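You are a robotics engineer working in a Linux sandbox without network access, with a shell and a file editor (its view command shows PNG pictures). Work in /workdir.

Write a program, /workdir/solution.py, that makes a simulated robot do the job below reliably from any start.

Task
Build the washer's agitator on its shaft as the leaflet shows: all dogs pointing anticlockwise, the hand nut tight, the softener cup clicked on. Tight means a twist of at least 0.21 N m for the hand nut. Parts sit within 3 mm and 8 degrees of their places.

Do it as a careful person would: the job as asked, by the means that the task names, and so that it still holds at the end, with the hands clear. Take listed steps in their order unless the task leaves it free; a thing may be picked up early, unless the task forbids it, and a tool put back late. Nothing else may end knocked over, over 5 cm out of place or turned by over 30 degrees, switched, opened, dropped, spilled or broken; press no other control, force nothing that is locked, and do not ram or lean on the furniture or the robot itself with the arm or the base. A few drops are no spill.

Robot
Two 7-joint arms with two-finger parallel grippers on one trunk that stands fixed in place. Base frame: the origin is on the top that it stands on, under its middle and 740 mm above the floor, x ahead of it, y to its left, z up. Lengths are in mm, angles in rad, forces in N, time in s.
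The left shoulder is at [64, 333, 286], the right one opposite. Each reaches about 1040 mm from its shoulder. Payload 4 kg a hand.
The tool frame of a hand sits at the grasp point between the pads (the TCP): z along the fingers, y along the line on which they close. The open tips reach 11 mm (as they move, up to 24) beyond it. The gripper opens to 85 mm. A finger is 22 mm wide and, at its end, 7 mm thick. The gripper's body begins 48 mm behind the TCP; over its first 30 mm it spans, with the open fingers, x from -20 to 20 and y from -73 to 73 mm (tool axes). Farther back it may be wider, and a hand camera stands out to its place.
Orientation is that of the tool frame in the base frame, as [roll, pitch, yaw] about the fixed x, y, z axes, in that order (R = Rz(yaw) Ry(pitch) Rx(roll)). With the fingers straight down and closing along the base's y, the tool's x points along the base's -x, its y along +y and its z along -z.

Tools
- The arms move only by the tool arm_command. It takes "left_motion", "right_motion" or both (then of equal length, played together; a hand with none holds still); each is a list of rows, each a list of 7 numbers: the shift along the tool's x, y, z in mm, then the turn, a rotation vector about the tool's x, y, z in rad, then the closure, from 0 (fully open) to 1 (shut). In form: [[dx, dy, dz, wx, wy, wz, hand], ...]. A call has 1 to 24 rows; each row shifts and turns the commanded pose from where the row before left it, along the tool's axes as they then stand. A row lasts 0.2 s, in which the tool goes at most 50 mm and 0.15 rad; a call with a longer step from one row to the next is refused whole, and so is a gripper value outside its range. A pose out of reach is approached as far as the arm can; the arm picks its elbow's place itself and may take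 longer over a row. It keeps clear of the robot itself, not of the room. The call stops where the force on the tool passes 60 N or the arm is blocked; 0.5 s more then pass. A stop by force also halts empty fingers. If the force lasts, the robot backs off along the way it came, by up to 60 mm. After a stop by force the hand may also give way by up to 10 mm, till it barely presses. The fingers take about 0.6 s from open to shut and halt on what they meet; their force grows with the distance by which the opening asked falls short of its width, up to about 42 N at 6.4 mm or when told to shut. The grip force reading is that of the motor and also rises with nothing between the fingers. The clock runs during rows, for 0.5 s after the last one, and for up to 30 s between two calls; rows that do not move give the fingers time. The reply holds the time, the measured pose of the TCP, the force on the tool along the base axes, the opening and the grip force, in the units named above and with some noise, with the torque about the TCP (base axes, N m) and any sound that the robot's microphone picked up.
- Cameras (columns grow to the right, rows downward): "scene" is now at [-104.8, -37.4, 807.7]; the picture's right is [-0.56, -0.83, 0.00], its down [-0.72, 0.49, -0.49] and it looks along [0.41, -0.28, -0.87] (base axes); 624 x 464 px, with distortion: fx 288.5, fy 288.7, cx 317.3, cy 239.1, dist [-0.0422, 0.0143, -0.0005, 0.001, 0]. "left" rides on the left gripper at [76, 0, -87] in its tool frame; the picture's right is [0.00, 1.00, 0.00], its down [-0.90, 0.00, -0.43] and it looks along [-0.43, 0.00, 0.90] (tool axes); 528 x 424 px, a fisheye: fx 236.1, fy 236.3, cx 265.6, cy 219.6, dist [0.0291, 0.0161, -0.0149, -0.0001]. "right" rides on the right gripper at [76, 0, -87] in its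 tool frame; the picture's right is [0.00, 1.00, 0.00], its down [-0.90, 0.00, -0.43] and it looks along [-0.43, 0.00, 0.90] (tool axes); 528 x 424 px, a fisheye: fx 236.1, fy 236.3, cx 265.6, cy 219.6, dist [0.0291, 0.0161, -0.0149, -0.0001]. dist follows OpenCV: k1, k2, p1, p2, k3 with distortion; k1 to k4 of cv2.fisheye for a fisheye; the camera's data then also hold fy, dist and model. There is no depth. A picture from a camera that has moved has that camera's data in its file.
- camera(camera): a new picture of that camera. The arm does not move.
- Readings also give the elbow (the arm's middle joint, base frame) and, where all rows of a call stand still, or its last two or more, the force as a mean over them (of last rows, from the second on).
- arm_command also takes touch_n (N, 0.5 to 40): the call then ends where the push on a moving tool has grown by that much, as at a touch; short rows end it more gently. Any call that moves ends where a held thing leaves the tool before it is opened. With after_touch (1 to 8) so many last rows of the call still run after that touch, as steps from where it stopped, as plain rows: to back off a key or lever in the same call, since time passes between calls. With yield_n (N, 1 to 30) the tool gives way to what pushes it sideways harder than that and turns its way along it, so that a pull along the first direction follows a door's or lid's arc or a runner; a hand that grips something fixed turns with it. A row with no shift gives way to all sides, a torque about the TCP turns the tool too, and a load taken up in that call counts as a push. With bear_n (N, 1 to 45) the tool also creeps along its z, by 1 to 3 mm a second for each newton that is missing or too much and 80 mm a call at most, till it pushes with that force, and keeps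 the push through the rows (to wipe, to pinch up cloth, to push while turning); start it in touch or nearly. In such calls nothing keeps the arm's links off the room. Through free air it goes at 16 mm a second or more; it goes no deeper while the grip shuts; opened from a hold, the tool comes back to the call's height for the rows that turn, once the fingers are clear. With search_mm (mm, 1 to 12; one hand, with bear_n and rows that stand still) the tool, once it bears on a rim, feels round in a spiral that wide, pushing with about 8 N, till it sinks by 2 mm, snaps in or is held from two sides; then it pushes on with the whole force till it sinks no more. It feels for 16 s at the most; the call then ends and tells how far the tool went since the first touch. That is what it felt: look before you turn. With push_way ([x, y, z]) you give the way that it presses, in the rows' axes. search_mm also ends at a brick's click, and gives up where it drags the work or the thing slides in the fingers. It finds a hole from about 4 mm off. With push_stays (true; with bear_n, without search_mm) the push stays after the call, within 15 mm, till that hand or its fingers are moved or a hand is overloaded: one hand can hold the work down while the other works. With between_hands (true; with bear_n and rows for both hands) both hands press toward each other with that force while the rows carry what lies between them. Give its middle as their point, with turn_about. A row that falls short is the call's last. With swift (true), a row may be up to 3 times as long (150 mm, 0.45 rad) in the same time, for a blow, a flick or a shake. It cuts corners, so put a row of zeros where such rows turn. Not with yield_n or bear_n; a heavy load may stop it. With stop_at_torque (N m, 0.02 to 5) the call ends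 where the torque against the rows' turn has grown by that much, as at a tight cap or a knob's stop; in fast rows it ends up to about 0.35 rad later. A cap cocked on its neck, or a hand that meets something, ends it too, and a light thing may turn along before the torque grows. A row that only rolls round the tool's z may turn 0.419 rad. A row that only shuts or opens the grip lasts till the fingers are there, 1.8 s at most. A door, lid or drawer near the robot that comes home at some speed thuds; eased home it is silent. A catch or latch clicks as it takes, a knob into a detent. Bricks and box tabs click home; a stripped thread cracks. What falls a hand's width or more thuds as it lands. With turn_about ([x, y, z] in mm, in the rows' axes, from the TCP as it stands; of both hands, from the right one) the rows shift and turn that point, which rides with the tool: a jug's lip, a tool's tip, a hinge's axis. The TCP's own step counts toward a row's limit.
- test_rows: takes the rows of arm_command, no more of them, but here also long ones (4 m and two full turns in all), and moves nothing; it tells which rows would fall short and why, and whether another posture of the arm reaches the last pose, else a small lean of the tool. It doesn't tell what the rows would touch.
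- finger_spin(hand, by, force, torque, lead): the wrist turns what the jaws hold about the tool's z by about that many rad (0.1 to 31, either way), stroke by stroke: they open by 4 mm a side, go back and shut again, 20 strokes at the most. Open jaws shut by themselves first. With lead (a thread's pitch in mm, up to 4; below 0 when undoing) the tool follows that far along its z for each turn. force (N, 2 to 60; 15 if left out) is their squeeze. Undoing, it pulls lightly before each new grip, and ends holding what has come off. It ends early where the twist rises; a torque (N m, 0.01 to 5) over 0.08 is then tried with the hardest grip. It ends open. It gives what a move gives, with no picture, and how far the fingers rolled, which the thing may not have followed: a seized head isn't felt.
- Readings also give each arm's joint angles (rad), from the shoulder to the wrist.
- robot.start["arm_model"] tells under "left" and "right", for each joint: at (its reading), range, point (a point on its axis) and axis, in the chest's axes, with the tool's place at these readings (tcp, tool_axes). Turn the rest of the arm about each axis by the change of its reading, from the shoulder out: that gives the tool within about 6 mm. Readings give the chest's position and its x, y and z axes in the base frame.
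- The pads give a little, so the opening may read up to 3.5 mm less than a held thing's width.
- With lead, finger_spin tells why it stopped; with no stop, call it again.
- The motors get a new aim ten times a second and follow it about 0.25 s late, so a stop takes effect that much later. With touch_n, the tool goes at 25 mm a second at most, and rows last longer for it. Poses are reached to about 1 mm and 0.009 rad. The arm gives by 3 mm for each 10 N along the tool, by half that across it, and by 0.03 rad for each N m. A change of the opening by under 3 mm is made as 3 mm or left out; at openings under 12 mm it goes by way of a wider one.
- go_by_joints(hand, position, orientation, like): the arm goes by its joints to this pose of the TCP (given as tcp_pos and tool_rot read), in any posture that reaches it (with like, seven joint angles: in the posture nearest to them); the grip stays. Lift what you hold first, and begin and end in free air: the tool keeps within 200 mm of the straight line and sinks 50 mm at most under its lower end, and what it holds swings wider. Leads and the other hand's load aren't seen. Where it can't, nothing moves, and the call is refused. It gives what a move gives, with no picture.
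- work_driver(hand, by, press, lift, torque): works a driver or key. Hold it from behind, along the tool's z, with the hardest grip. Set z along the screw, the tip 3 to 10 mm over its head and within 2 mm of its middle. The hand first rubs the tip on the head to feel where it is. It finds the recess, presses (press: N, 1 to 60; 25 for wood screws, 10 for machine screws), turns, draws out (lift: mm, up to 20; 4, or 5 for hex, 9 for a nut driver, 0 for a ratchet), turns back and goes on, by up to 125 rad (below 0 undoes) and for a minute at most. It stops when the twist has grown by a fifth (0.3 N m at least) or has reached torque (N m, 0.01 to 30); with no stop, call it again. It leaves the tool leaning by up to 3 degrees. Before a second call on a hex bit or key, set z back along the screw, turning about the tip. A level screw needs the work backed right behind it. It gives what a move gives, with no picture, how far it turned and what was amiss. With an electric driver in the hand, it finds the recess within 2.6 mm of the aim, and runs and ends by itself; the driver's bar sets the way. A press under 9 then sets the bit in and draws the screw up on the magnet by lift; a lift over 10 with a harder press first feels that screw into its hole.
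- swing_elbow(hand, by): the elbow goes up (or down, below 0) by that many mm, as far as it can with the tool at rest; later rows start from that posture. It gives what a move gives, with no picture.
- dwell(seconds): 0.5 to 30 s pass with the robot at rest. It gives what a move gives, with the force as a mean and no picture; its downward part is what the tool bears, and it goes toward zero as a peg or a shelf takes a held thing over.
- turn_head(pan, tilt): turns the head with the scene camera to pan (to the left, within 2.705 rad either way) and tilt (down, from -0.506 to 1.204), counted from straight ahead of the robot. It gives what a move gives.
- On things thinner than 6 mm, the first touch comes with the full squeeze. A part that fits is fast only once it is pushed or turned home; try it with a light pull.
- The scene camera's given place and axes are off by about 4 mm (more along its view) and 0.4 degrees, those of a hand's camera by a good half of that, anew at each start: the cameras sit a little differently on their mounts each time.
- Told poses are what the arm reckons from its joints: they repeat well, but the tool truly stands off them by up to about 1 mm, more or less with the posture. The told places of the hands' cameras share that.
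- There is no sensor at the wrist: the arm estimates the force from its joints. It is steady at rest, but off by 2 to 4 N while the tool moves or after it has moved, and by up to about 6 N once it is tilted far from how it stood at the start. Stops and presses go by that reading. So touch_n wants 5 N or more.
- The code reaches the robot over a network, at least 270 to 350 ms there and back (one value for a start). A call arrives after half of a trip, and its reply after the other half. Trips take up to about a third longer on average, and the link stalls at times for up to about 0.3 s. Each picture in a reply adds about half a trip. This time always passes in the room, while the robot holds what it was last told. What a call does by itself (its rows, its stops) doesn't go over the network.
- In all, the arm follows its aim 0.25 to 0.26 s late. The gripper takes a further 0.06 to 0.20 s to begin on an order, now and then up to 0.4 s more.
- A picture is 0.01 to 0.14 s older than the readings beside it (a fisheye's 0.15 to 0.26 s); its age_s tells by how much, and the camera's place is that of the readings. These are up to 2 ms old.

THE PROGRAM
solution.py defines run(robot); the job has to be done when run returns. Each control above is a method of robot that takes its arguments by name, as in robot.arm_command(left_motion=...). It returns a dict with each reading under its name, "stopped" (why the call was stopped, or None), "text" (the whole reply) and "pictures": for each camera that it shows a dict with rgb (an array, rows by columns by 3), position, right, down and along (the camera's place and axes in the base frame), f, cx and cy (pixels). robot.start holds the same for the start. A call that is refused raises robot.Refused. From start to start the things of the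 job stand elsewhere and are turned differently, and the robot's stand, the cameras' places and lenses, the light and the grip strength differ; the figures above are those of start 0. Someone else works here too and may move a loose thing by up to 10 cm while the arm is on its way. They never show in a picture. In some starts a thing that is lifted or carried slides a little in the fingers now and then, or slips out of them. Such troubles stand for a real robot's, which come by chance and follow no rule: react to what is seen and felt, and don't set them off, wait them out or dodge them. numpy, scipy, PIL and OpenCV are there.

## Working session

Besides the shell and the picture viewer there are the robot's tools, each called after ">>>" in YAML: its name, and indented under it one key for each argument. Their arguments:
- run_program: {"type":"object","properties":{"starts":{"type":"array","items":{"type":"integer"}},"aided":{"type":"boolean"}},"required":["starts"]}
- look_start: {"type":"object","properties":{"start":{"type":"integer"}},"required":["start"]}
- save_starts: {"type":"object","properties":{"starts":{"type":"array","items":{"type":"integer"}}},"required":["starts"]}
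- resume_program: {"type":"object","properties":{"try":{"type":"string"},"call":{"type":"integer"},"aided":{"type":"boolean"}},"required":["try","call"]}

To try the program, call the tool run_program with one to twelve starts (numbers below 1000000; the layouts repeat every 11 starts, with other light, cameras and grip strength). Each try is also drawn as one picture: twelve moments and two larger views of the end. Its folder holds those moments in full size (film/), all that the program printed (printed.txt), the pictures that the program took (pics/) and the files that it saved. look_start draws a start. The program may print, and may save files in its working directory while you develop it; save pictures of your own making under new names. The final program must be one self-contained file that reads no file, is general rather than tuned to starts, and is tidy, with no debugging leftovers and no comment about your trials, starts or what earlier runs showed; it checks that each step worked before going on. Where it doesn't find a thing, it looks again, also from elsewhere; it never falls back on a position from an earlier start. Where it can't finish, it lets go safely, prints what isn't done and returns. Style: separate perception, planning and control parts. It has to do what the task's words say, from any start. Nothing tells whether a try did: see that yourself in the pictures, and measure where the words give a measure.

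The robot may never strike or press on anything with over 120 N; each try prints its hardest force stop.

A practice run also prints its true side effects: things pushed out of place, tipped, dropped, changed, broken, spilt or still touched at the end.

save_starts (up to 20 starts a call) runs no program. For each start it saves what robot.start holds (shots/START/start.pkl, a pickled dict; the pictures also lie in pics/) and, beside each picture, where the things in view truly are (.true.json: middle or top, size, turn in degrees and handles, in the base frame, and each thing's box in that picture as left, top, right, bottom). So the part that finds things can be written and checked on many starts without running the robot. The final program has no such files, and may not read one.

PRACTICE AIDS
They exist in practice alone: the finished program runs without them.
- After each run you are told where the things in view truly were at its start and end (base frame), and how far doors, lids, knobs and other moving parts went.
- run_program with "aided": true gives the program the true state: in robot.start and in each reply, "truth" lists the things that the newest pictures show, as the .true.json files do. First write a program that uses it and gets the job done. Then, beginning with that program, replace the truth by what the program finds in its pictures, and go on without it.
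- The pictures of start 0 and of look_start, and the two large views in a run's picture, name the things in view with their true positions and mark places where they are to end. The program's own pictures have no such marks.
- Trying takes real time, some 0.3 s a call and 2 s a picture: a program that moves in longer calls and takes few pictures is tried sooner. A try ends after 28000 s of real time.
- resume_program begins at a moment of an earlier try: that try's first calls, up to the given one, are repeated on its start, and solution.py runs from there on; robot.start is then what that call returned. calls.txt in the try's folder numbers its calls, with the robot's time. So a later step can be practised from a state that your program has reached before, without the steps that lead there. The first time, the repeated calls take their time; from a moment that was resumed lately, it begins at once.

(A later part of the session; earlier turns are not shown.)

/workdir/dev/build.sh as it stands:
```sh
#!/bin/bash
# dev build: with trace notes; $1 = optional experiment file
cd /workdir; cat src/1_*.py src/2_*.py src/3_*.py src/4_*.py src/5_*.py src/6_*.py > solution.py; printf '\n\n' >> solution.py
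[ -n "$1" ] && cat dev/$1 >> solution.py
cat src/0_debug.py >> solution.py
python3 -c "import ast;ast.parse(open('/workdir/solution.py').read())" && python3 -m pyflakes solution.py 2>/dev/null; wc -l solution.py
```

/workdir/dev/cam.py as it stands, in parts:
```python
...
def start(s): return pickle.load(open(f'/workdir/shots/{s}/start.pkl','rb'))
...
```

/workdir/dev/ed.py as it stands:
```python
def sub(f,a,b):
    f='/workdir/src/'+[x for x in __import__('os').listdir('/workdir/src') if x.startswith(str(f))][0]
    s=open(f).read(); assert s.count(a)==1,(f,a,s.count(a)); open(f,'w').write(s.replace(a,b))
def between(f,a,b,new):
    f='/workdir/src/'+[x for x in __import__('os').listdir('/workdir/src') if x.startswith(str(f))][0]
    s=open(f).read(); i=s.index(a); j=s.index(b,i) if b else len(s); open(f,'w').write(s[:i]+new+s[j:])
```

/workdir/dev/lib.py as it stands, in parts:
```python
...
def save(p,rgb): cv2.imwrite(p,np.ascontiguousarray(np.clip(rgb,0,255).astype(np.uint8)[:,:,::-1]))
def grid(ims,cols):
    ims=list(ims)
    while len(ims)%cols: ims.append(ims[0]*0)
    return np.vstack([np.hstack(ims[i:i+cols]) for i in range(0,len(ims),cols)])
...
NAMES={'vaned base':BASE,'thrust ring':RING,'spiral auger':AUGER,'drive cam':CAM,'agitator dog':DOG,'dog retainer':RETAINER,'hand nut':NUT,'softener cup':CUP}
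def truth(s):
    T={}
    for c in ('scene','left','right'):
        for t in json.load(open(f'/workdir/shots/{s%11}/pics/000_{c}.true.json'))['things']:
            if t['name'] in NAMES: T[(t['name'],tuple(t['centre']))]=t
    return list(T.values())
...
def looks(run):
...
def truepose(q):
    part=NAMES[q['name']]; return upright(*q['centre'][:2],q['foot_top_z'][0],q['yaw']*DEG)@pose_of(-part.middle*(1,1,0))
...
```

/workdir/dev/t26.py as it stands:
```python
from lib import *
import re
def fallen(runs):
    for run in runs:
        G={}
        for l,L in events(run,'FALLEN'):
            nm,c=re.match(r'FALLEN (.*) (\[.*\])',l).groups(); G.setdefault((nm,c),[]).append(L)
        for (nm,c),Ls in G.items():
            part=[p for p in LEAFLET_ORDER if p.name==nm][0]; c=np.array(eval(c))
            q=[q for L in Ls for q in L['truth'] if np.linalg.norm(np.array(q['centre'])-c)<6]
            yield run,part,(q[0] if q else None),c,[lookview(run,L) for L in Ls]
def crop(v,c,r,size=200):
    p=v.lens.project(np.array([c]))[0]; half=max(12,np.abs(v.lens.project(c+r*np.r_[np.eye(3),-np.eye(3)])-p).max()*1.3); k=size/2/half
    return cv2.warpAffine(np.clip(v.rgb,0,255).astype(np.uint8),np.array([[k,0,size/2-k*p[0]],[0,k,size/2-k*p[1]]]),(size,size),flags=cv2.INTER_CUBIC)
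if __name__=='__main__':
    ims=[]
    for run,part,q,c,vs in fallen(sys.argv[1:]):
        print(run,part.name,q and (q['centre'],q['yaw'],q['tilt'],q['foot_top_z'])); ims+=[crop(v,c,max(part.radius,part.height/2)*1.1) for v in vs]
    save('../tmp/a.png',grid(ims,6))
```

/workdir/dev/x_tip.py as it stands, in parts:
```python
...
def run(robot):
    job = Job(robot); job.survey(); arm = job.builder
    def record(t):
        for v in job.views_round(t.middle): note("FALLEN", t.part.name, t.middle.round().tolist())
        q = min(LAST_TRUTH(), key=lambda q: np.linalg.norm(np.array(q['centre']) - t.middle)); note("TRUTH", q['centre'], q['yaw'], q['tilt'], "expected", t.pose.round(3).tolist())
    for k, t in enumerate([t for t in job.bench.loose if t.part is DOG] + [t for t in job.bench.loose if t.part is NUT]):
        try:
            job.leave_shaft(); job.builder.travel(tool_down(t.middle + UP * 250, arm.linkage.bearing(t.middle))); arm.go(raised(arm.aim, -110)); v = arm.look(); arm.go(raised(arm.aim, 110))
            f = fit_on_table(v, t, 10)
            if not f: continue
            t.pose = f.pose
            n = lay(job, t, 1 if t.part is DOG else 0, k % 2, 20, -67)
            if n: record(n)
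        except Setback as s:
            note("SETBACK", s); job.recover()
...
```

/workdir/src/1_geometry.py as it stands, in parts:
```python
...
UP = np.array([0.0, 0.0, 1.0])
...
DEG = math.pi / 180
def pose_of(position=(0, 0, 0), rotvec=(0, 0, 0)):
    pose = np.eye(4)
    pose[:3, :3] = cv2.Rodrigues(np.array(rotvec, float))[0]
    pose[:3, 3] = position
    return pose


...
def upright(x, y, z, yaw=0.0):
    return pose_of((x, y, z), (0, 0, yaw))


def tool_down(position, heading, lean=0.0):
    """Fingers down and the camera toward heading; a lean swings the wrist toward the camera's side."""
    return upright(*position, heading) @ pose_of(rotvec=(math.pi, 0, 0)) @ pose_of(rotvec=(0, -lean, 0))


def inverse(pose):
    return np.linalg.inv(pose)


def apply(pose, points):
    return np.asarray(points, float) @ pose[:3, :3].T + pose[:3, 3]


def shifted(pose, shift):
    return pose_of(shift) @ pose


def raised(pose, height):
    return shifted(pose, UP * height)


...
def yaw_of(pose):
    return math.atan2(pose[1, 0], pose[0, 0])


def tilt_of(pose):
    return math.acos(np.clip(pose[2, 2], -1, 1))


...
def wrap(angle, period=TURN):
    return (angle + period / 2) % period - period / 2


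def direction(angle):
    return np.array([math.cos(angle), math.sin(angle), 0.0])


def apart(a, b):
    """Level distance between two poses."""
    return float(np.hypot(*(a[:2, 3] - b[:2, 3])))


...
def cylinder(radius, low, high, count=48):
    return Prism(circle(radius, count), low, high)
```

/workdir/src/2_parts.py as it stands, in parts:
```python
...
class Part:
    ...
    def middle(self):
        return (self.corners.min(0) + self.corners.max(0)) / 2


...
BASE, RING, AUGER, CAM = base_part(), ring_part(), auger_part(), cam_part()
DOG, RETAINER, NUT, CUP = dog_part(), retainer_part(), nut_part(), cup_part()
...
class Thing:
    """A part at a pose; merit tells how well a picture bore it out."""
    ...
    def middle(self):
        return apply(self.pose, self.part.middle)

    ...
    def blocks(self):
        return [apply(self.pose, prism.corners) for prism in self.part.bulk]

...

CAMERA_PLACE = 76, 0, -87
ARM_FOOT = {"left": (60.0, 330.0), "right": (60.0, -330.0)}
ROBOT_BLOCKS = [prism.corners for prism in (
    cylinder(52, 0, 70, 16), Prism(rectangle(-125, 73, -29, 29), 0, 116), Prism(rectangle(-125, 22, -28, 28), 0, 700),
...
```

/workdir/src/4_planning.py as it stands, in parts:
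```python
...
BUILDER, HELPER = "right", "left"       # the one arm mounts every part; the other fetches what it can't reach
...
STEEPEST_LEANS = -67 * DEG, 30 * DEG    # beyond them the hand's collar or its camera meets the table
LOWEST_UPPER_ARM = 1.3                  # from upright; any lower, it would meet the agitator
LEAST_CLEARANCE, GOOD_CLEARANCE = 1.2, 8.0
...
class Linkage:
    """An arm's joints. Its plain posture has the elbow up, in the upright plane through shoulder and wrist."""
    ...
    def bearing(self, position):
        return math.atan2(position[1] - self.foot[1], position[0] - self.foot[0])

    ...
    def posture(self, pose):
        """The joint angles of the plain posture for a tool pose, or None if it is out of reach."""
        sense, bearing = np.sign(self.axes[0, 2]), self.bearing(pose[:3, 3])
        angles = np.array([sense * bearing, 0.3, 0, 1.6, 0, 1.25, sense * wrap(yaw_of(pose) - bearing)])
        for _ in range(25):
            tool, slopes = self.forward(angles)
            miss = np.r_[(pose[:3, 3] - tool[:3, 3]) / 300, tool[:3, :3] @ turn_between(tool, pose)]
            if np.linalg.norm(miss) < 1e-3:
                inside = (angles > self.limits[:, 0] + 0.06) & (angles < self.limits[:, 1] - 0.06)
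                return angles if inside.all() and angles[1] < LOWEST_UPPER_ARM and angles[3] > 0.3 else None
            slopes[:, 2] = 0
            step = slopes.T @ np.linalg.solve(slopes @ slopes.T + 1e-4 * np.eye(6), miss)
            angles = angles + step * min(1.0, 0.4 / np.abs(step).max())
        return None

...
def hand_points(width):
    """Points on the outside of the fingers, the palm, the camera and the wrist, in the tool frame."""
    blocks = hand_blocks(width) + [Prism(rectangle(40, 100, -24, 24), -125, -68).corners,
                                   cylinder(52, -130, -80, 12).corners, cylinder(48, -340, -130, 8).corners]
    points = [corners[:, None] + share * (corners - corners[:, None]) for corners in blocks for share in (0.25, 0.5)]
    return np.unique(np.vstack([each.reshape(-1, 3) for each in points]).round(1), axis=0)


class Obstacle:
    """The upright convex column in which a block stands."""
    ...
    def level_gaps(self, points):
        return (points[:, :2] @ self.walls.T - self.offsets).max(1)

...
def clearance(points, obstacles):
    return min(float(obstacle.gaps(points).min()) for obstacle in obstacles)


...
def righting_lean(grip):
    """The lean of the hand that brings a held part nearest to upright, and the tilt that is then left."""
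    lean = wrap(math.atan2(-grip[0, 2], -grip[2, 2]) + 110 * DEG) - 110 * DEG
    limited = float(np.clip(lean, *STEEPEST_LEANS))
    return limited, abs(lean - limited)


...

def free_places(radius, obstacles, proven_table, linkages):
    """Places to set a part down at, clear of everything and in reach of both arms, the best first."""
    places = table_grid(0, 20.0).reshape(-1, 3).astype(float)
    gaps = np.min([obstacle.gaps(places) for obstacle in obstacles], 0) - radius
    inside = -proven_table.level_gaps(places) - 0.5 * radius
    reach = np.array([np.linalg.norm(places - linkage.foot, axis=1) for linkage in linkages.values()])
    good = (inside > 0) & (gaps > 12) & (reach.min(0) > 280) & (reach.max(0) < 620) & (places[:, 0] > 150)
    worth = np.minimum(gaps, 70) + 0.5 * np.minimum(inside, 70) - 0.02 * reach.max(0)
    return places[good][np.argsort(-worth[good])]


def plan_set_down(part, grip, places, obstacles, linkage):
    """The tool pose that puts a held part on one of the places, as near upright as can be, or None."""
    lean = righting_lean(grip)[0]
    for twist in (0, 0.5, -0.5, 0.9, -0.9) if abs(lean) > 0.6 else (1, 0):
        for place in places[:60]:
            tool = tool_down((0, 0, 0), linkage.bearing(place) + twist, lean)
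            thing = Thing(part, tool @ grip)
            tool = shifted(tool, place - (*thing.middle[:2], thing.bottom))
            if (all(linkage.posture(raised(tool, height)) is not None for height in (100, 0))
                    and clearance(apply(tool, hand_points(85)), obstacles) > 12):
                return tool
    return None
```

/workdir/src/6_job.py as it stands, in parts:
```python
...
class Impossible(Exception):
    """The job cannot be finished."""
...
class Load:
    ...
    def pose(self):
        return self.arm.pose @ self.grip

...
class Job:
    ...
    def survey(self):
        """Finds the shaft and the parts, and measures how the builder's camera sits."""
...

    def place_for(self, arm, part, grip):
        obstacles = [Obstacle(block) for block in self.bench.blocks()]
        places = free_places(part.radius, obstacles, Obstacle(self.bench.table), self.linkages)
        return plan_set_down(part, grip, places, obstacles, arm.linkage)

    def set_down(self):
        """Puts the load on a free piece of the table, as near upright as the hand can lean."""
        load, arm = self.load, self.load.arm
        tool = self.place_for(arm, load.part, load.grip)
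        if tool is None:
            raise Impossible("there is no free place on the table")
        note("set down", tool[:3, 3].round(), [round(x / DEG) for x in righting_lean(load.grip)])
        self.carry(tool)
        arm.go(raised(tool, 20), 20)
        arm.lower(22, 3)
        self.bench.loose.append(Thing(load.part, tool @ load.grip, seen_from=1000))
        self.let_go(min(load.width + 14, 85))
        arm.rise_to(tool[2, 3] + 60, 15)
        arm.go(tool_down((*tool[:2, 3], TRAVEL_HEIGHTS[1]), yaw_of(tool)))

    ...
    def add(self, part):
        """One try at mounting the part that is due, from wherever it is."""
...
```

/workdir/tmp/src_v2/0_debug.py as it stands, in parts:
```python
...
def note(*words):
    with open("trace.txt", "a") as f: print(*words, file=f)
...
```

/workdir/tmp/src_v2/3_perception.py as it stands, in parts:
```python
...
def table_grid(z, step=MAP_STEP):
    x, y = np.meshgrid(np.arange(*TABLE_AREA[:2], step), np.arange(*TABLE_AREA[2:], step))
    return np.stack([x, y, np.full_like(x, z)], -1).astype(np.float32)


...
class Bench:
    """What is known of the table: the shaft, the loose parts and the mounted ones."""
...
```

```bash
cd /workdir/dev; cat > e3.py <<'E'
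from ed import *
between(4,"def free_places",None,'''def free_places(radius, obstacles, proven_table, linkages):
    """Places to set a part down at, clear of everything and in the builder's reach, the best first."""
    places = table_grid(0, 20.0).reshape(-1, 3).astype(float)
    gaps = np.min([obstacle.gaps(places) for obstacle in obstacles], 0) - radius
    inside = -proven_table.level_gaps(places) - 0.5 * radius
    reach = np.linalg.norm(places - linkages[BUILDER].foot, axis=1)
    good = (inside > 0) & (gaps > 12) & (reach > 280) & (reach < 640) & (places[:, 0] > 150)
    worth = np.minimum(gaps, 70) + np.minimum(inside, 70) - 0.02 * reach
    return places[good][np.argsort(-worth[good])]


def plan_set_down(part, grip, lean, places, obstacles, linkage):
    """The tool pose in which a hand that leans so puts a held part on one of the places, or None."""
    level = tool_down((0, 0, 0), 0, lean)
    put = Thing(part, level @ grip)
    level = shifted(level, (*-put.middle[:2], -put.bottom))
    twists = (0, 0.5, -0.5, 0.9, -0.9) if abs(lean) > 0.6 else (1, 0)
    for place, twist in itertools.product(places, twists):
        tool = upright(*place, linkage.bearing(place) + twist) @ level
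        if (apart(tool @ pose_of((0, 0, -WRIST)), pose_of(linkage.foot)) > 270
                and clearance(apply(tool, hand_points(51)), obstacles) > 12
                and all(linkage.posture(raised(tool, height)) is not None for height in (100, 0))):
            return tool
    return None
''')
sub(2,"CAMERA_PLACE = 76, 0, -87\n","CAMERA_PLACE = 76, 0, -87\nWRIST = 310.0       # from the TCP back to the joint where the hand bends\n")
sub(4,"cylinder(48, -340, -130, 8)","cylinder(48, -WRIST - 40, -130, 8)")
between(6,"    def place_for","        note(\"set down\"",'''    def set_down(self):
        """Puts the load on a free piece of the table, as near upright as the hand can lean there."""
        load, arm = self.load, self.load.arm
        obstacles = [Obstacle(block) for block in self.bench.blocks()]
        places = free_places(load.part.radius, obstacles, Obstacle(self.bench.table), self.linkages)
        tools = (plan_set_down(load.part, load.grip, lean, places, obstacles, arm.linkage)
                 for lean in (righting_lean(load.grip)[0], lean_of(arm.aim)))
        tool = next((tool for tool in tools if tool is not None), None)
        if tool is None:
            raise Impossible("there is no free place on the table")
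''')
sub(1,"def tilt_of","def lean_of(tool):\n    return -math.asin(tool[2, 0])\n\n\ndef tilt_of")
E
python3 e3.py; cat > t30.py <<'E'
from lib import *
for s in range(11):
    if s==4: continue
    st=pickle.load(open(f'/workdir/shots/{s}/start.pkl','rb'))
    LK={k:Linkage(st,k) for k in ('left','right')}
    T=[Thing(NAMES[q['name']],truepose(q)) for q in truth(s)]
    b=Bench(); b.shaft=upright(200,-250,0,0); b.mounted=[Thing(p,upright(200,-250,p.seat)) for p in (BASE,RING,AUGER,CAM)]
    b.places_seen=[t.middle for t in T]; b.loose=[t for t in T if t.part in (DOG,RETAINER,NUT,CUP)]
    obs=[Obstacle(x) for x in b.blocks()]; P=free_places(21,obs,Obstacle(b.table),LK)
    grip=inverse(tool_down((0,0,18),0,-67*DEG))
    out=[]
    for k in LK:
        t0=time.time(); t=plan_set_down(DOG,grip,-67*DEG,P,obs,LK[k]); out.append((k,t is not None and (t[:2,3].round().tolist(),round(wrap(yaw_of(t)-LK[k].bearing(t[:3,3])),1),round(-Obstacle(b.table).level_gaps(t[None,:3,3])[0]),LK[k].posture(t).round(1).tolist()),round(time.time()-t0,1)))
    print(s,len(T),len(P),out)
E
python3 t30.py
```

```text
0 11 176 [('left', False, 1.4), ('right', ([297.0, 177.0], 0.0, 37, [1.1, 1.2, 0.0, 2.3, 0.0, -1.6, 0.0]), 1.2)]
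1 11 161 [('left', ([383.0, -118.0], -0.9, 42, [0.4, 1.2, 0.0, 1.8, -1.6, 1.2, 3.0]), 1.3), ('right', False, 1.0)]
2 11 114 [('left', ([383.0, -277.0], -0.9, 27, [0.7, 1.3, 0.0, 1.4, -1.6, 1.1, 2.6]), 0.7), ('right', False, 0.7)]
3 11 142 [('left', False, 1.2), ('right', False, 1.0)]
5 11 133 [('left', False, 1.4), ('right', False, 0.8)]
6 11 100 [('left', False, 1.0), ('right', False, 0.4)]
7 11 129 [('left', ([383.0, -198.0], -0.9, 19, [0.6, 1.2, 0.0, 1.6, -1.6, 1.1, 2.8]), 0.5), ('right', ([397.0, 102.0], 0.9, 5, [0.4, 1.2, 0.0, 1.8, -1.6, 1.2, 3.0]), 0.9)]
8 11 127 [('left', False, 0.8), ('right', False, 0.9)]
9 11 90 [('left', False, 0.5), ('right', False, 0.6)]
10 11 108 [('left', False, 1.0), ('right', False, 0.6)]
```

```bash
cd /workdir/dev; cat > e4.py <<'E'
from ed import *
sub(4,'''        sense, bearing = np.sign(self.axes[0, 2]), self.bearing(pose[:3, 3])
        angles = np.array([sense * bearing, 0.3, 0, 1.6, 0, 1.25, sense * wrap(yaw_of(pose) - bearing)])
''','''        sense, bearing = np.sign(self.axes[0, 2]), self.bearing(apply(pose, (0, 0, -WRIST)))
        arm_shape = (1.1, 0, 2.2, 0, -1.2) if lean_of(pose) < -0.7 else (0.3, 0, 1.6, 0, 1.25)
        angles = np.array([sense * bearing, *arm_shape, sense * wrap(yaw_of(pose) - bearing)])
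''')
E
python3 e4.py; cat > t31.py <<'E'
from lib import *
st=pickle.load(open('/workdir/shots/8/start.pkl','rb')); L=Linkage(st,'right')
for lean in (-30,-40,-50,-58,-67):
  for tw in (0,.4,.8,1.2):
    ok=[r for r in range(280,720,20) if all(L.posture(tool_down(L.foot+r*direction(1.)+UP*h,1.+tw,lean*DEG)) is not None for h in (18,70))]
    print(lean,tw,ok[:1],ok[-1:],len(ok),ok and L.posture(tool_down(L.foot+ok[0]*direction(1.)+UP*18,1.+tw,lean*DEG)).round(1))
E
python3 t31.py; python3 t30.py
```

```text
-30 0 [420] [700] 14 [ 1.   0.7  0.   2.5  0.  -0.6  0. ]
-30 0.4 [460] [700] 13 [ 0.8  0.7  0.   2.3 -2.4  0.4  3. ]
-30 0.8 [400] [700] 16 [ 0.6  0.7  0.   2.3 -1.8  0.5  2.9]
-30 1.2 [340] [700] 19 [ 0.5  0.7  0.   2.3 -1.3  0.5  2.9]
-40 0 [480] [700] 12 [ 1.   0.8  0.   2.4  0.  -0.8  0. ]
-40 0.4 [540] [700] 9 [ 0.8  0.8  0.   2.1 -2.4  0.6  3. ]
-40 0.8 [460] [700] 13 [ 0.6  0.8  0.   2.2 -1.8  0.7  3. ]
-40 1.2 [380] [700] 17 [ 0.5  0.8  0.   2.2 -1.2  0.7  2.9]
-50 0 [500] [700] 11 [ 1.   1.   0.   2.4  0.  -1.2  0. ]
-50 0.4 [480] [700] 12 [ 0.7  1.   0.   2.4  0.6 -1.   0.2]
-50 0.8 [380] [700] 17 [ 0.3  1.   0.   2.4  1.3 -0.9  0.3]
-50 1.2 [280] [700] 22 [ 0.1  1.   0.   2.3  1.9 -0.8  0.2]
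-58 0 [520] [700] 10 [ 1.   1.1  0.   2.4  0.  -1.4  0. ]
-58 0.4 [480] [700] 12 [ 0.6  1.1  0.   2.4  0.7 -1.3  0.3]
-58 0.8 [360] [700] 18 [ 0.2  1.1  0.   2.4  1.4 -1.   0.4]
-58 1.2 [280] [660] 20 [ 0.1  1.1  0.   2.3  2.  -0.9  0.2]
-67 0 [540] [700] 9 [ 1.   1.3  0.   2.4  0.  -1.6  0. ]
-67 0.4 [480] [700] 12 [ 0.5  1.3  0.   2.4  0.8 -1.5  0.4]
-67 0.8 [340] [700] 19 [ 0.   1.3  0.   2.4  1.5 -1.1  0.6]
-67 1.2 [280] [620] 18 [ 0.   1.2  0.   2.2  2.1 -1.   0.2]
0 11 176 [('left', ([164.0, -16.0], -0.9, 94, [0.4, 1.2, 0.0, 2.3, 1.6, -1.1, 0.4]), 0.0), ('right', ([176.0, 24.0], 0.9, 107, [0.4, 1.2, 0.0, 2.2, 1.6, -1.1, 0.3]), 0.1)]
1 11 161 [('left', ([303.0, -58.0], -0.9, 114, [0.3, 1.2, 0.0, 2.1, 1.5, -1.2, 0.1]), 0.1), ('right', ([317.0, 22.0], 0.9, 90, [0.2, 1.2, 0.0, 2.1, 1.6, -1.2, 0.1]), 0.0)]
2 11 114 [('left', ([164.0, 4.0], -0.9, 75, [0.3, 1.2, 0.0, 2.3, 1.6, -1.1, 0.4]), 0.0), ('right', ([196.0, 44.0], 0.9, 95, [0.4, 1.2, 0.0, 2.2, 1.6, -1.2, 0.3]), 0.0)]
3 11 142 [('left', ([164.0, 4.0], -0.9, 136, [0.3, 1.2, 0.0, 2.3, 1.6, -1.1, 0.4]), 0.0), ('right', ([337.0, 22.0], 0.9, 81, [0.2, 1.2, 0.0, 2.1, 1.6, -1.2, 0.1]), 0.0)]
5 11 133 [('left', ([204.0, 3.0], -0.9, 84, [0.3, 1.2, 0.0, 2.3, 1.6, -1.1, 0.4]), 0.1), ('right', ([257.0, 63.0], 0.9, 85, [0.4, 1.2, 0.0, 2.1, 1.6, -1.2, 0.1]), 0.0)]
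6 11 100 [('left', ([303.0, -38.0], -0.9, 91, [0.3, 1.2, 0.0, 2.1, 1.5, -1.2, 0.2]), 0.1), ('right', ([317.0, 22.0], 0.9, 51, [0.2, 1.2, 0.0, 2.1, 1.6, -1.2, 0.1]), 0.2)]
7 11 129 [('left', ([184.0, -16.0], -0.9, 92, [0.4, 1.2, 0.0, 2.3, 1.6, -1.1, 0.4]), 0.0), ('right', ([196.0, 24.0], 0.9, 99, [0.4, 1.2, 0.0, 2.2, 1.6, -1.1, 0.3]), 0.0)]
8 11 127 [('left', ([164.0, -16.0], -0.9, 84, [0.4, 1.2, 0.0, 2.3, 1.6, -1.1, 0.4]), 0.0), ('right', ([176.0, 24.0], 0.9, 88, [0.4, 1.2, 0.0, 2.2, 1.6, -1.1, 0.3]), 0.1)]
9 11 90 [('left', ([184.0, -56.0], -0.9, 74, [0.5, 1.2, 0.0, 2.2, 1.6, -1.2, 0.3]), 0.1), ('right', ([216.0, 23.0], 0.9, 80, [0.3, 1.2, 0.0, 2.2, 1.6, -1.1, 0.3]), 0.1)]
10 11 108 [('left', ([343.0, -19.0], -0.9, 30, [0.2, 1.2, 0.0, 2.1, 1.5, -1.2, 0.1]), 0.5), ('right', ([357.0, 1.0], 0.9, 14, [0.1, 1.2, 0.0, 2.1, 1.6, -1.2, 0.1]), 0.3)]
```

```bash
cd /workdir/dev; python3 - <<'E'
from ed import *
sub(4,"LOWEST_UPPER_ARM = 1.3 ","LOWEST_UPPER_ARM = 1.27")
sub(4,"cylinder(52, -130, -80, 12).corners, cylinder(48, -WRIST - 40, -130, 8).corners]","cylinder(52, -130, -80, 12).corners, cylinder(50, -WRIST - 50, -130, 8).corners]")
s=open('x_tip.py').read()
s=s.replace("job.survey(); arm = job.builder\n","job.survey(); arm = job.builder\n    for part in (BASE, RING, AUGER, CAM): job.add(part)\n").replace("except Setback as s","except (Setback, Impossible) as s")
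open('x_tip.py','w').write(s)
E
./build.sh x_tip.py
```

```text
1801 solution.py
```

>>> run_program:
  starts: [44,51,50]
  aided: true

```text
start 44: the program ran to its end; ended at 735 s after 365 calls; force stops 0; side effects: none; picture: runs/033_start44/film.png
truly, at the start (base frame, mm): vaned base middle [171.0, -612.0, 83.0], turned 70.0 degrees; thrust ring middle [323.0, -410.0, 4.0], turned 33.0 degrees; spiral auger middle [165.0, -35.0, 47.0], turned 94.0 degrees; drive cam middle [321.0, -46.0, 12.0], turned 97.0 degrees; agitator dog middle [68.0, 118.0, 9.0], turned 15.0 degrees; agitator dog middle [386.0, -222.0, 9.0], turned -106.0 degrees; agitator dog middle [311.0, 223.0, 9.0], turned 51.0 degrees; agitator dog middle [416.0, -110.0, 9.0], turned -92.0 degrees; dog retainer middle [378.0, -551.0, 8.0], turned -159.0 degrees; hand nut middle [401.0, -276.0, 9.0], turned -53.0 degrees; softener cup middle [417.0, 99.0, 48.0], turned 148.0 degrees
truly, at the end (base frame, mm): vaned base middle [201.0, -250.0, 95.0], turned -180.0 degrees; thrust ring middle [201.0, -250.0, 93.0], turned 103.0 degrees; spiral auger middle [201.0, -251.0, 144.0], turned 65.0 degrees; drive cam middle [200.0, -250.0, 189.0], turned 91.0 degrees; agitator dog middle [292.0, 182.0, 5.0], turned 105.0 degrees; agitator dog middle [268.0, 82.0, 5.0], turned -154.0 degrees; agitator dog middle [167.0, 42.0, 5.0], turned -146.0 degrees; agitator dog middle [329.0, 43.0, 5.0], turned -164.0 degrees; dog retainer middle [378.0, -551.0, 8.0], turned -159.0 degrees; hand nut middle [374.0, -42.0, 15.0], turned 4.0 degrees; softener cup middle [417.0, 99.0, 48.0], turned 148.0 degrees
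calls 365

start 51: the program ran to its end; ended at 668 s after 327 calls; force stops 0; side effects: none; picture: runs/033_start51/film.png
truly, at the start (base frame, mm): vaned base middle [182.0, -548.0, 83.0], turned 146.0 degrees; thrust ring middle [391.0, -313.0, 4.0], turned 47.0 degrees; spiral auger middle [193.0, 15.0, 47.0], turned 82.0 degrees; drive cam middle [408.0, 29.0, 12.0], turned -17.0 degrees; agitator dog middle [358.0, -75.0, 9.0], turned -13.0 degrees; agitator dog middle [355.0, 164.0, 9.0], turned 73.0 degrees; agitator dog middle [209.0, 170.0, 9.0], turned 32.0 degrees; agitator dog middle [393.0, 227.0, 9.0], turned 38.0 degrees; dog retainer middle [396.0, -447.0, 8.0], turned 124.0 degrees; hand nut middle [314.0, 41.0, 9.0], turned 133.0 degrees; softener cup middle [114.0, 170.0, 48.0], turned -19.0 degrees
truly, at the end (base frame, mm): vaned base middle [200.0, -250.0, 95.0], turned -92.0 degrees; thrust ring middle [201.0, -251.0, 93.0], turned 69.0 degrees; spiral auger middle [200.0, -250.0, 144.0], turned 38.0 degrees; drive cam middle [200.0, -250.0, 189.0], turned -2.0 degrees; agitator dog middle [186.0, 46.0, 5.0], turned -154.0 degrees; agitator dog middle [348.0, 180.0, 5.0], turned -158.0 degrees; agitator dog middle [369.0, -21.0, 5.0], turned -177.0 degrees; agitator dog middle [250.0, -40.0, 9.0], turned -66.0 degrees; dog retainer middle [396.0, -447.0, 8.0], turned 124.0 degrees; hand nut middle [212.0, 135.0, 9.0], turned -70.0 degrees; softener cup middle [114.0, 170.0, 48.0], turned -19.0 degrees
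calls 327

start 50: the program ran to its end; ended at 488 s after 258 calls; force stops 0; side effects: none; picture: runs/033_start50/film.png
truly, at the start (base frame, mm): vaned base middle [197.0, -617.0, 83.0], turned -38.0 degrees; thrust ring middle [399.0, -327.0, 4.0], turned 79.0 degrees; spiral auger middle [60.0, 146.0, 47.0], turned 24.0 degrees; drive cam middle [312.0, -41.0, 12.0], turned -152.0 degrees; agitator dog middle [393.0, -179.0, 9.0], turned -138.0 degrees; agitator dog middle [406.0, -39.0, 9.0], turned -32.0 degrees; agitator dog middle [379.0, -224.0, 9.0], turned 121.0 degrees; agitator dog middle [318.0, 133.0, 9.0], turned -94.0 degrees; dog retainer middle [406.0, -446.0, 8.0], turned -12.0 degrees; hand nut middle [82.0, -74.0, 9.0], turned -141.0 degrees; softener cup middle [221.0, 105.0, 48.0], turned -10.0 degrees
truly, at the end (base frame, mm): vaned base middle [200.0, -250.0, 95.0], turned 90.0 degrees; thrust ring middle [200.0, -250.0, 93.0], turned 108.0 degrees; spiral auger middle [201.0, -251.0, 144.0], turned -36.0 degrees; drive cam middle [200.0, -250.0, 189.0], turned 180.0 degrees; agitator dog middle [393.0, -179.0, 9.0], turned -138.0 degrees; agitator dog middle [191.0, -40.0, 9.0], turned -55.0 degrees; agitator dog middle [379.0, -224.0, 9.0], turned 121.0 degrees; agitator dog middle [290.0, -20.0, 9.0], turned -128.0 degrees; dog retainer middle [406.0, -446.0, 8.0], turned -12.0 degrees; hand nut middle [82.0, -74.0, 9.0], turned -141.0 degrees; softener cup middle [221.0, 105.0, 48.0], turned -10.0 degrees; leaflet middle [-138.0, -404.0, 133.0], turned 85.0 degrees
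calls 258
```

```bash
cd /workdir; for s in 44 51 50; do echo == $s; grep -E '^(set down|SETBACK|TRUTH)' runs/033_start$s/trace.txt | cut -c1-90; done; grep -B12 -A14 -m1 '^set down' runs/033_start44/trace.txt | cut -c1-220
```

```text
== 44
set down [181.  24.  15.] [-67, 0]
TRUTH [167.0, 42.0, 5.0] -146.0 90 expected [[0.032, 0.819, 0.573, 158.883], [-0.044, 0.57
set down [278.  63.  15.] [-67, 0]
TRUTH [268.0, 82.0, 5.0] -154.0 90 expected [[-0.018, -0.911, 0.412, 272.925], [0.047, -0.
set down [335.  21.  15.] [-67, 0]
TRUTH [329.0, 43.0, 5.0] -164.0 90 expected [[0.016, 0.964, 0.266, 320.589], [-0.05, 0.267
set down [271. 175.  15.] [-67, 0]
TRUTH [292.0, 182.0, 5.0] 105.0 90 expected [[0.052, -0.248, -0.967, 300.51], [0.011, 0.96
set down [372. -61.  25.] [-67, 0]
TRUTH [374.0, -42.0, 15.0] 4.0 90 expected [[-0.005, -0.997, 0.077, 369.342], [0.052, -0.0
== 51
set down [200.  24.  15.] [-67, 0]
TRUTH [186.0, 46.0, 5.0] -154.0 90 expected [[0.028, 0.845, 0.533, 179.047], [-0.044, 0.53
set down [372. -39.  15.] [-67, 0]
TRUTH [369.0, -21.0, 5.0] -177.0 90 expected [[-0.003, -0.993, 0.116, 376.187], [0.054, -0
set down [247. -34.  29.] [-67, 0]
TRUTH [250.0, -40.0, 9.0] -66.0 0 expected [[0.409, 0.913, 0.002, 243.344], [-0.913, 0.409
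set down [358. 163.  15.] [-67, 0]
TRUTH [348.0, 180.0, 5.0] -158.0 90 expected [[-0.021, -0.929, 0.37, 353.429], [0.046, -0.
set down [261. 101.  25.] [-67, 0]
SETBACK the part slipped out of the fingers
== 50
set down [294. -14.  29.] [-67, 0]
TRUTH [290.0, -20.0, 9.0] -128.0 0 expected [[-0.596, 0.803, -0.001, 284.156], [-0.803, -0
set down [186. -34.  29.] [-67, 0]
TRUTH [191.0, -40.0, 9.0] -55.0 0 expected [[0.548, 0.837, -0.002, 183.941], [-0.837, 0.54
    176 r 316.2 [311.4, 223.0, 148.8] [-3.141, 0.004, 1.141] F [2.6, -1.8, 0.6] w 34.0 0.1 q [1.1, 0.8, -0.0, 1.1, 0.0, 1.2, -0.0] 
    look 178
    179 r 319.5 [311.8, 222.6, 259.1] [-3.141, 0.002, 1.141] F [4.0, -2.1, -0.3] w 34.0 0.2 q [1.1, 0.8, -0.0, 0.9, 0.0, 1.5, -0.0] 
    180 r 328.5 [306.3, 216.7, 319.8] [-3.141, 0.348, -2.258] F [1.7, -1.3, 0.4] w 34.0 0.0 q [1.2, 0.5, -0.1, 1.3, 0.2, 1.1, 2.8] joints
    181 r 330.5 [306.2, 216.6, 89.0] [-3.141, 0.349, -2.259] F [3.7, -0.9, -0.1] w 34.0 0.2 q [1.2, 0.7, -0.0, 1.6, 0.3, 0.5, 2.6] 
    182 r 331.8 [305.6, 216.7, 88.5] [-3.14, 0.347, -2.259] F [3.6, -1.7, 1.2] w 37.2 0.1 q [1.2, 0.7, -0.0, 1.6, 0.3, 0.5, 2.6] 
    183 r 332.9 [300.6, 209.4, 89.3] [3.141, 0.347, -2.259] F [1.4, -3.0, 0.1] w 37.2 0.1 q [1.2, 0.7, -0.0, 1.7, 0.3, 0.4, 2.6] 
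    184 r 335.2 [300.0, 209.6, 52.6] [-3.14, 0.346, -2.259] F [3.1, -1.8, 1.4] w 36.8 0.0 q [1.2, 0.8, 0.0, 1.7, 0.2, 0.4, 2.6] {'touch_n': 8.0}
    185 r 336.2 [301.0, 209.8, 53.0] [3.141, 0.346, -2.259] F [3.3, -1.8, 1.3] w 37.2 0.1 q [1.2, 0.8, 0.0, 1.7, 0.2, 0.4, 2.6] 
    186 r 338.5 [306.1, 216.9, 28.5] [-3.14, 0.346, -2.259] F [3.0, -0.5, 2.8] w 36.8 0.1 q [1.2, 0.8, 0.0, 1.7, 0.3, 0.3, 2.6] {'touch_n': 8.0}
    187 r 340.3 [306.0, 216.9, 28.6] [3.141, 0.347, -2.259] F [3.0, -0.5, 2.8] w 27.5 23.7 q [1.2, 0.8, 0.0, 1.7, 0.3, 0.3, 2.6] 
    188 r 341.5 [306.3, 216.6, 48.7] [3.141, 0.347, -2.259] F [1.9, 0.3, -0.2] w 27.5 23.3 q [1.2, 0.8, 0.0, 1.7, 0.3, 0.4, 2.6] 
set down [181.  24.  15.] [-67, 0]
carry [65, 66, 66, 67, 67, 67, 67, 66, 66, 65, 64, 63, 61, 60, 59, 57, 56, 54]
    189 r 347.6 [196.7, 37.5, 62.2] [-3.142, -0.745, 2.702] F [4.1, 0.7, 1.1] w 27.5 24.2 q [0.5, 0.8, -0.2, 1.9, -0.7, 0.9, 2.5] 
    190 r 350.5 [181.1, 24.1, 54.4] [-3.133, -1.169, 2.178] F [1.7, -2.3, -1.2] w 27.5 23.8 q [-0.2, 1.3, -0.7, 2.2, -1.1, 0.4, 3.0] 
    191 r 351.6 [180.8, 24.0, 34.9] [-3.133, -1.169, 2.178] F [1.9, -1.0, 0.6] w 27.5 23.7 q [-0.2, 1.4, -0.8, 2.2, -1.0, 0.3, 3.0] 
    192 r 354.2 [180.7, 24.5, 19.5] [-3.136, -1.167, 2.18] F [3.2, -1.1, 1.3] w 27.5 23.6 q [-0.2, 1.5, -0.8, 2.2, -0.7, 0.3, 2.8] {'touch_n': 8.0} stopped in row 8 (right hand): the force on the tool changed by as much 
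    193 r 356.0 [180.5, 24.5, 19.5] [-3.135, -1.169, 2.18] F [2.7, -1.2, 0.4] w 40.5 0.0 q [-0.2, 1.5, -0.8, 2.2, -0.7, 0.3, 2.8] 
    194 r 357.7 [180.4, 24.5, 75.4] [-3.136, -1.168, 2.18] F [0.9, -1.6, -0.7] w 40.5 0.0 q [-0.3, 1.4, -0.9, 2.3, -0.7, 0.3, 2.6] 
    195 r 360.6 [180.9, 24.5, 260.1] [3.141, -0.002, 2.18] F [3.8, -2.2, 1.1] w 40.5 0.2 q [1.0, 0.2, -0.2, 1.8, 0.1, 1.1, 0.9] 
    196 r 364.2 [169.9, 40.6, 320.2] [3.14, -0.004, 1.281] F [2.4, 0.3, -1.1] w 40.5 0.1 q [1.2, 0.2, -0.1, 1.6, 0.0, 1.3, -0.0] joints
    197 r 366.1 [170.0, 40.5, 319.8] [3.14, -0.004, 1.281] F [2.6, 0.2, -1.2] w 85.2 0.0 q [1.2, 0.2, -0.1, 1.6, 0.0, 1.3, -0.0] 
    198 r 367.9 [169.7, 39.8, 129.6] [3.14, -0.002, 1.283] F [2.8, -0.8, 0.4] w 85.2 0.0 q [1.2, 0.4, -0.0, 2.0, 0.0, 0.7, -0.0] 
    look 200
FALLEN dog [170.0, 40.0, 7.0]
    201 r 371.6 [169.9, 39.3, 319.7] [3.14, -0.005, 1.281] F [4.3, -1.6, -0.6] w 85.2 0.0 q [1.2, 0.2, -0.1, 1.6, 0.0, 1.3, -0.0] 
```

```bash
cd /workdir/dev; cat > t32.py <<'E'
from t26 import *
ims=[]
for run,part,q,c,vs in fallen(sys.argv[1:]):
    T=[q for L in looks(run) for q in L['truth'] or [] if np.linalg.norm(np.array(q['centre'])-c)<6]
    print(run,part.name,c,q and (q['centre'],q['yaw'],q['tilt']),len(vs)); ims+=([crop(v,c,18,230) for v in vs]+[np.zeros((230,230,3),np.uint8)]*3)[:3]
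save('../tmp/a.png',grid(ims,6))
E
python3 t32.py 033_start44 033_start51 033_start50
```

```text
033_start44 dog [170.  40.   7.] ([167.0, 42.0, 5.0], -146.0, 90) 3
033_start44 dog [270.  80.   7.] ([268.0, 82.0, 5.0], -154.0, 90) 3
033_start44 dog [330.  40.   7.] ([329.0, 43.0, 5.0], -164.0, 90) 3
033_start44 dog [290. 180.   7.] ([292.0, 182.0, 5.0], 105.0, 90) 3
033_start44 hand nut [370. -40.  16.] ([374.0, -42.0, 15.0], 4.0, 90) 3
033_start51 dog [190.  40.   7.] None 3
033_start51 dog [370. -20.   7.] ([369.0, -21.0, 5.0], -177.0, 90) 3
033_start51 dog [250. -40.   9.] ([250.0, -40.0, 9.0], -66.0, 0) 3
033_start51 dog [350. 180.   7.] ([348.0, 180.0, 5.0], -158.0, 90) 3
033_start50 dog [290. -20.   9.] ([290.0, -20.0, 9.0], -128.0, 0) 3
033_start50 dog [190. -40.   9.] ([191.0, -40.0, 9.0], -55.0, 0) 3
```

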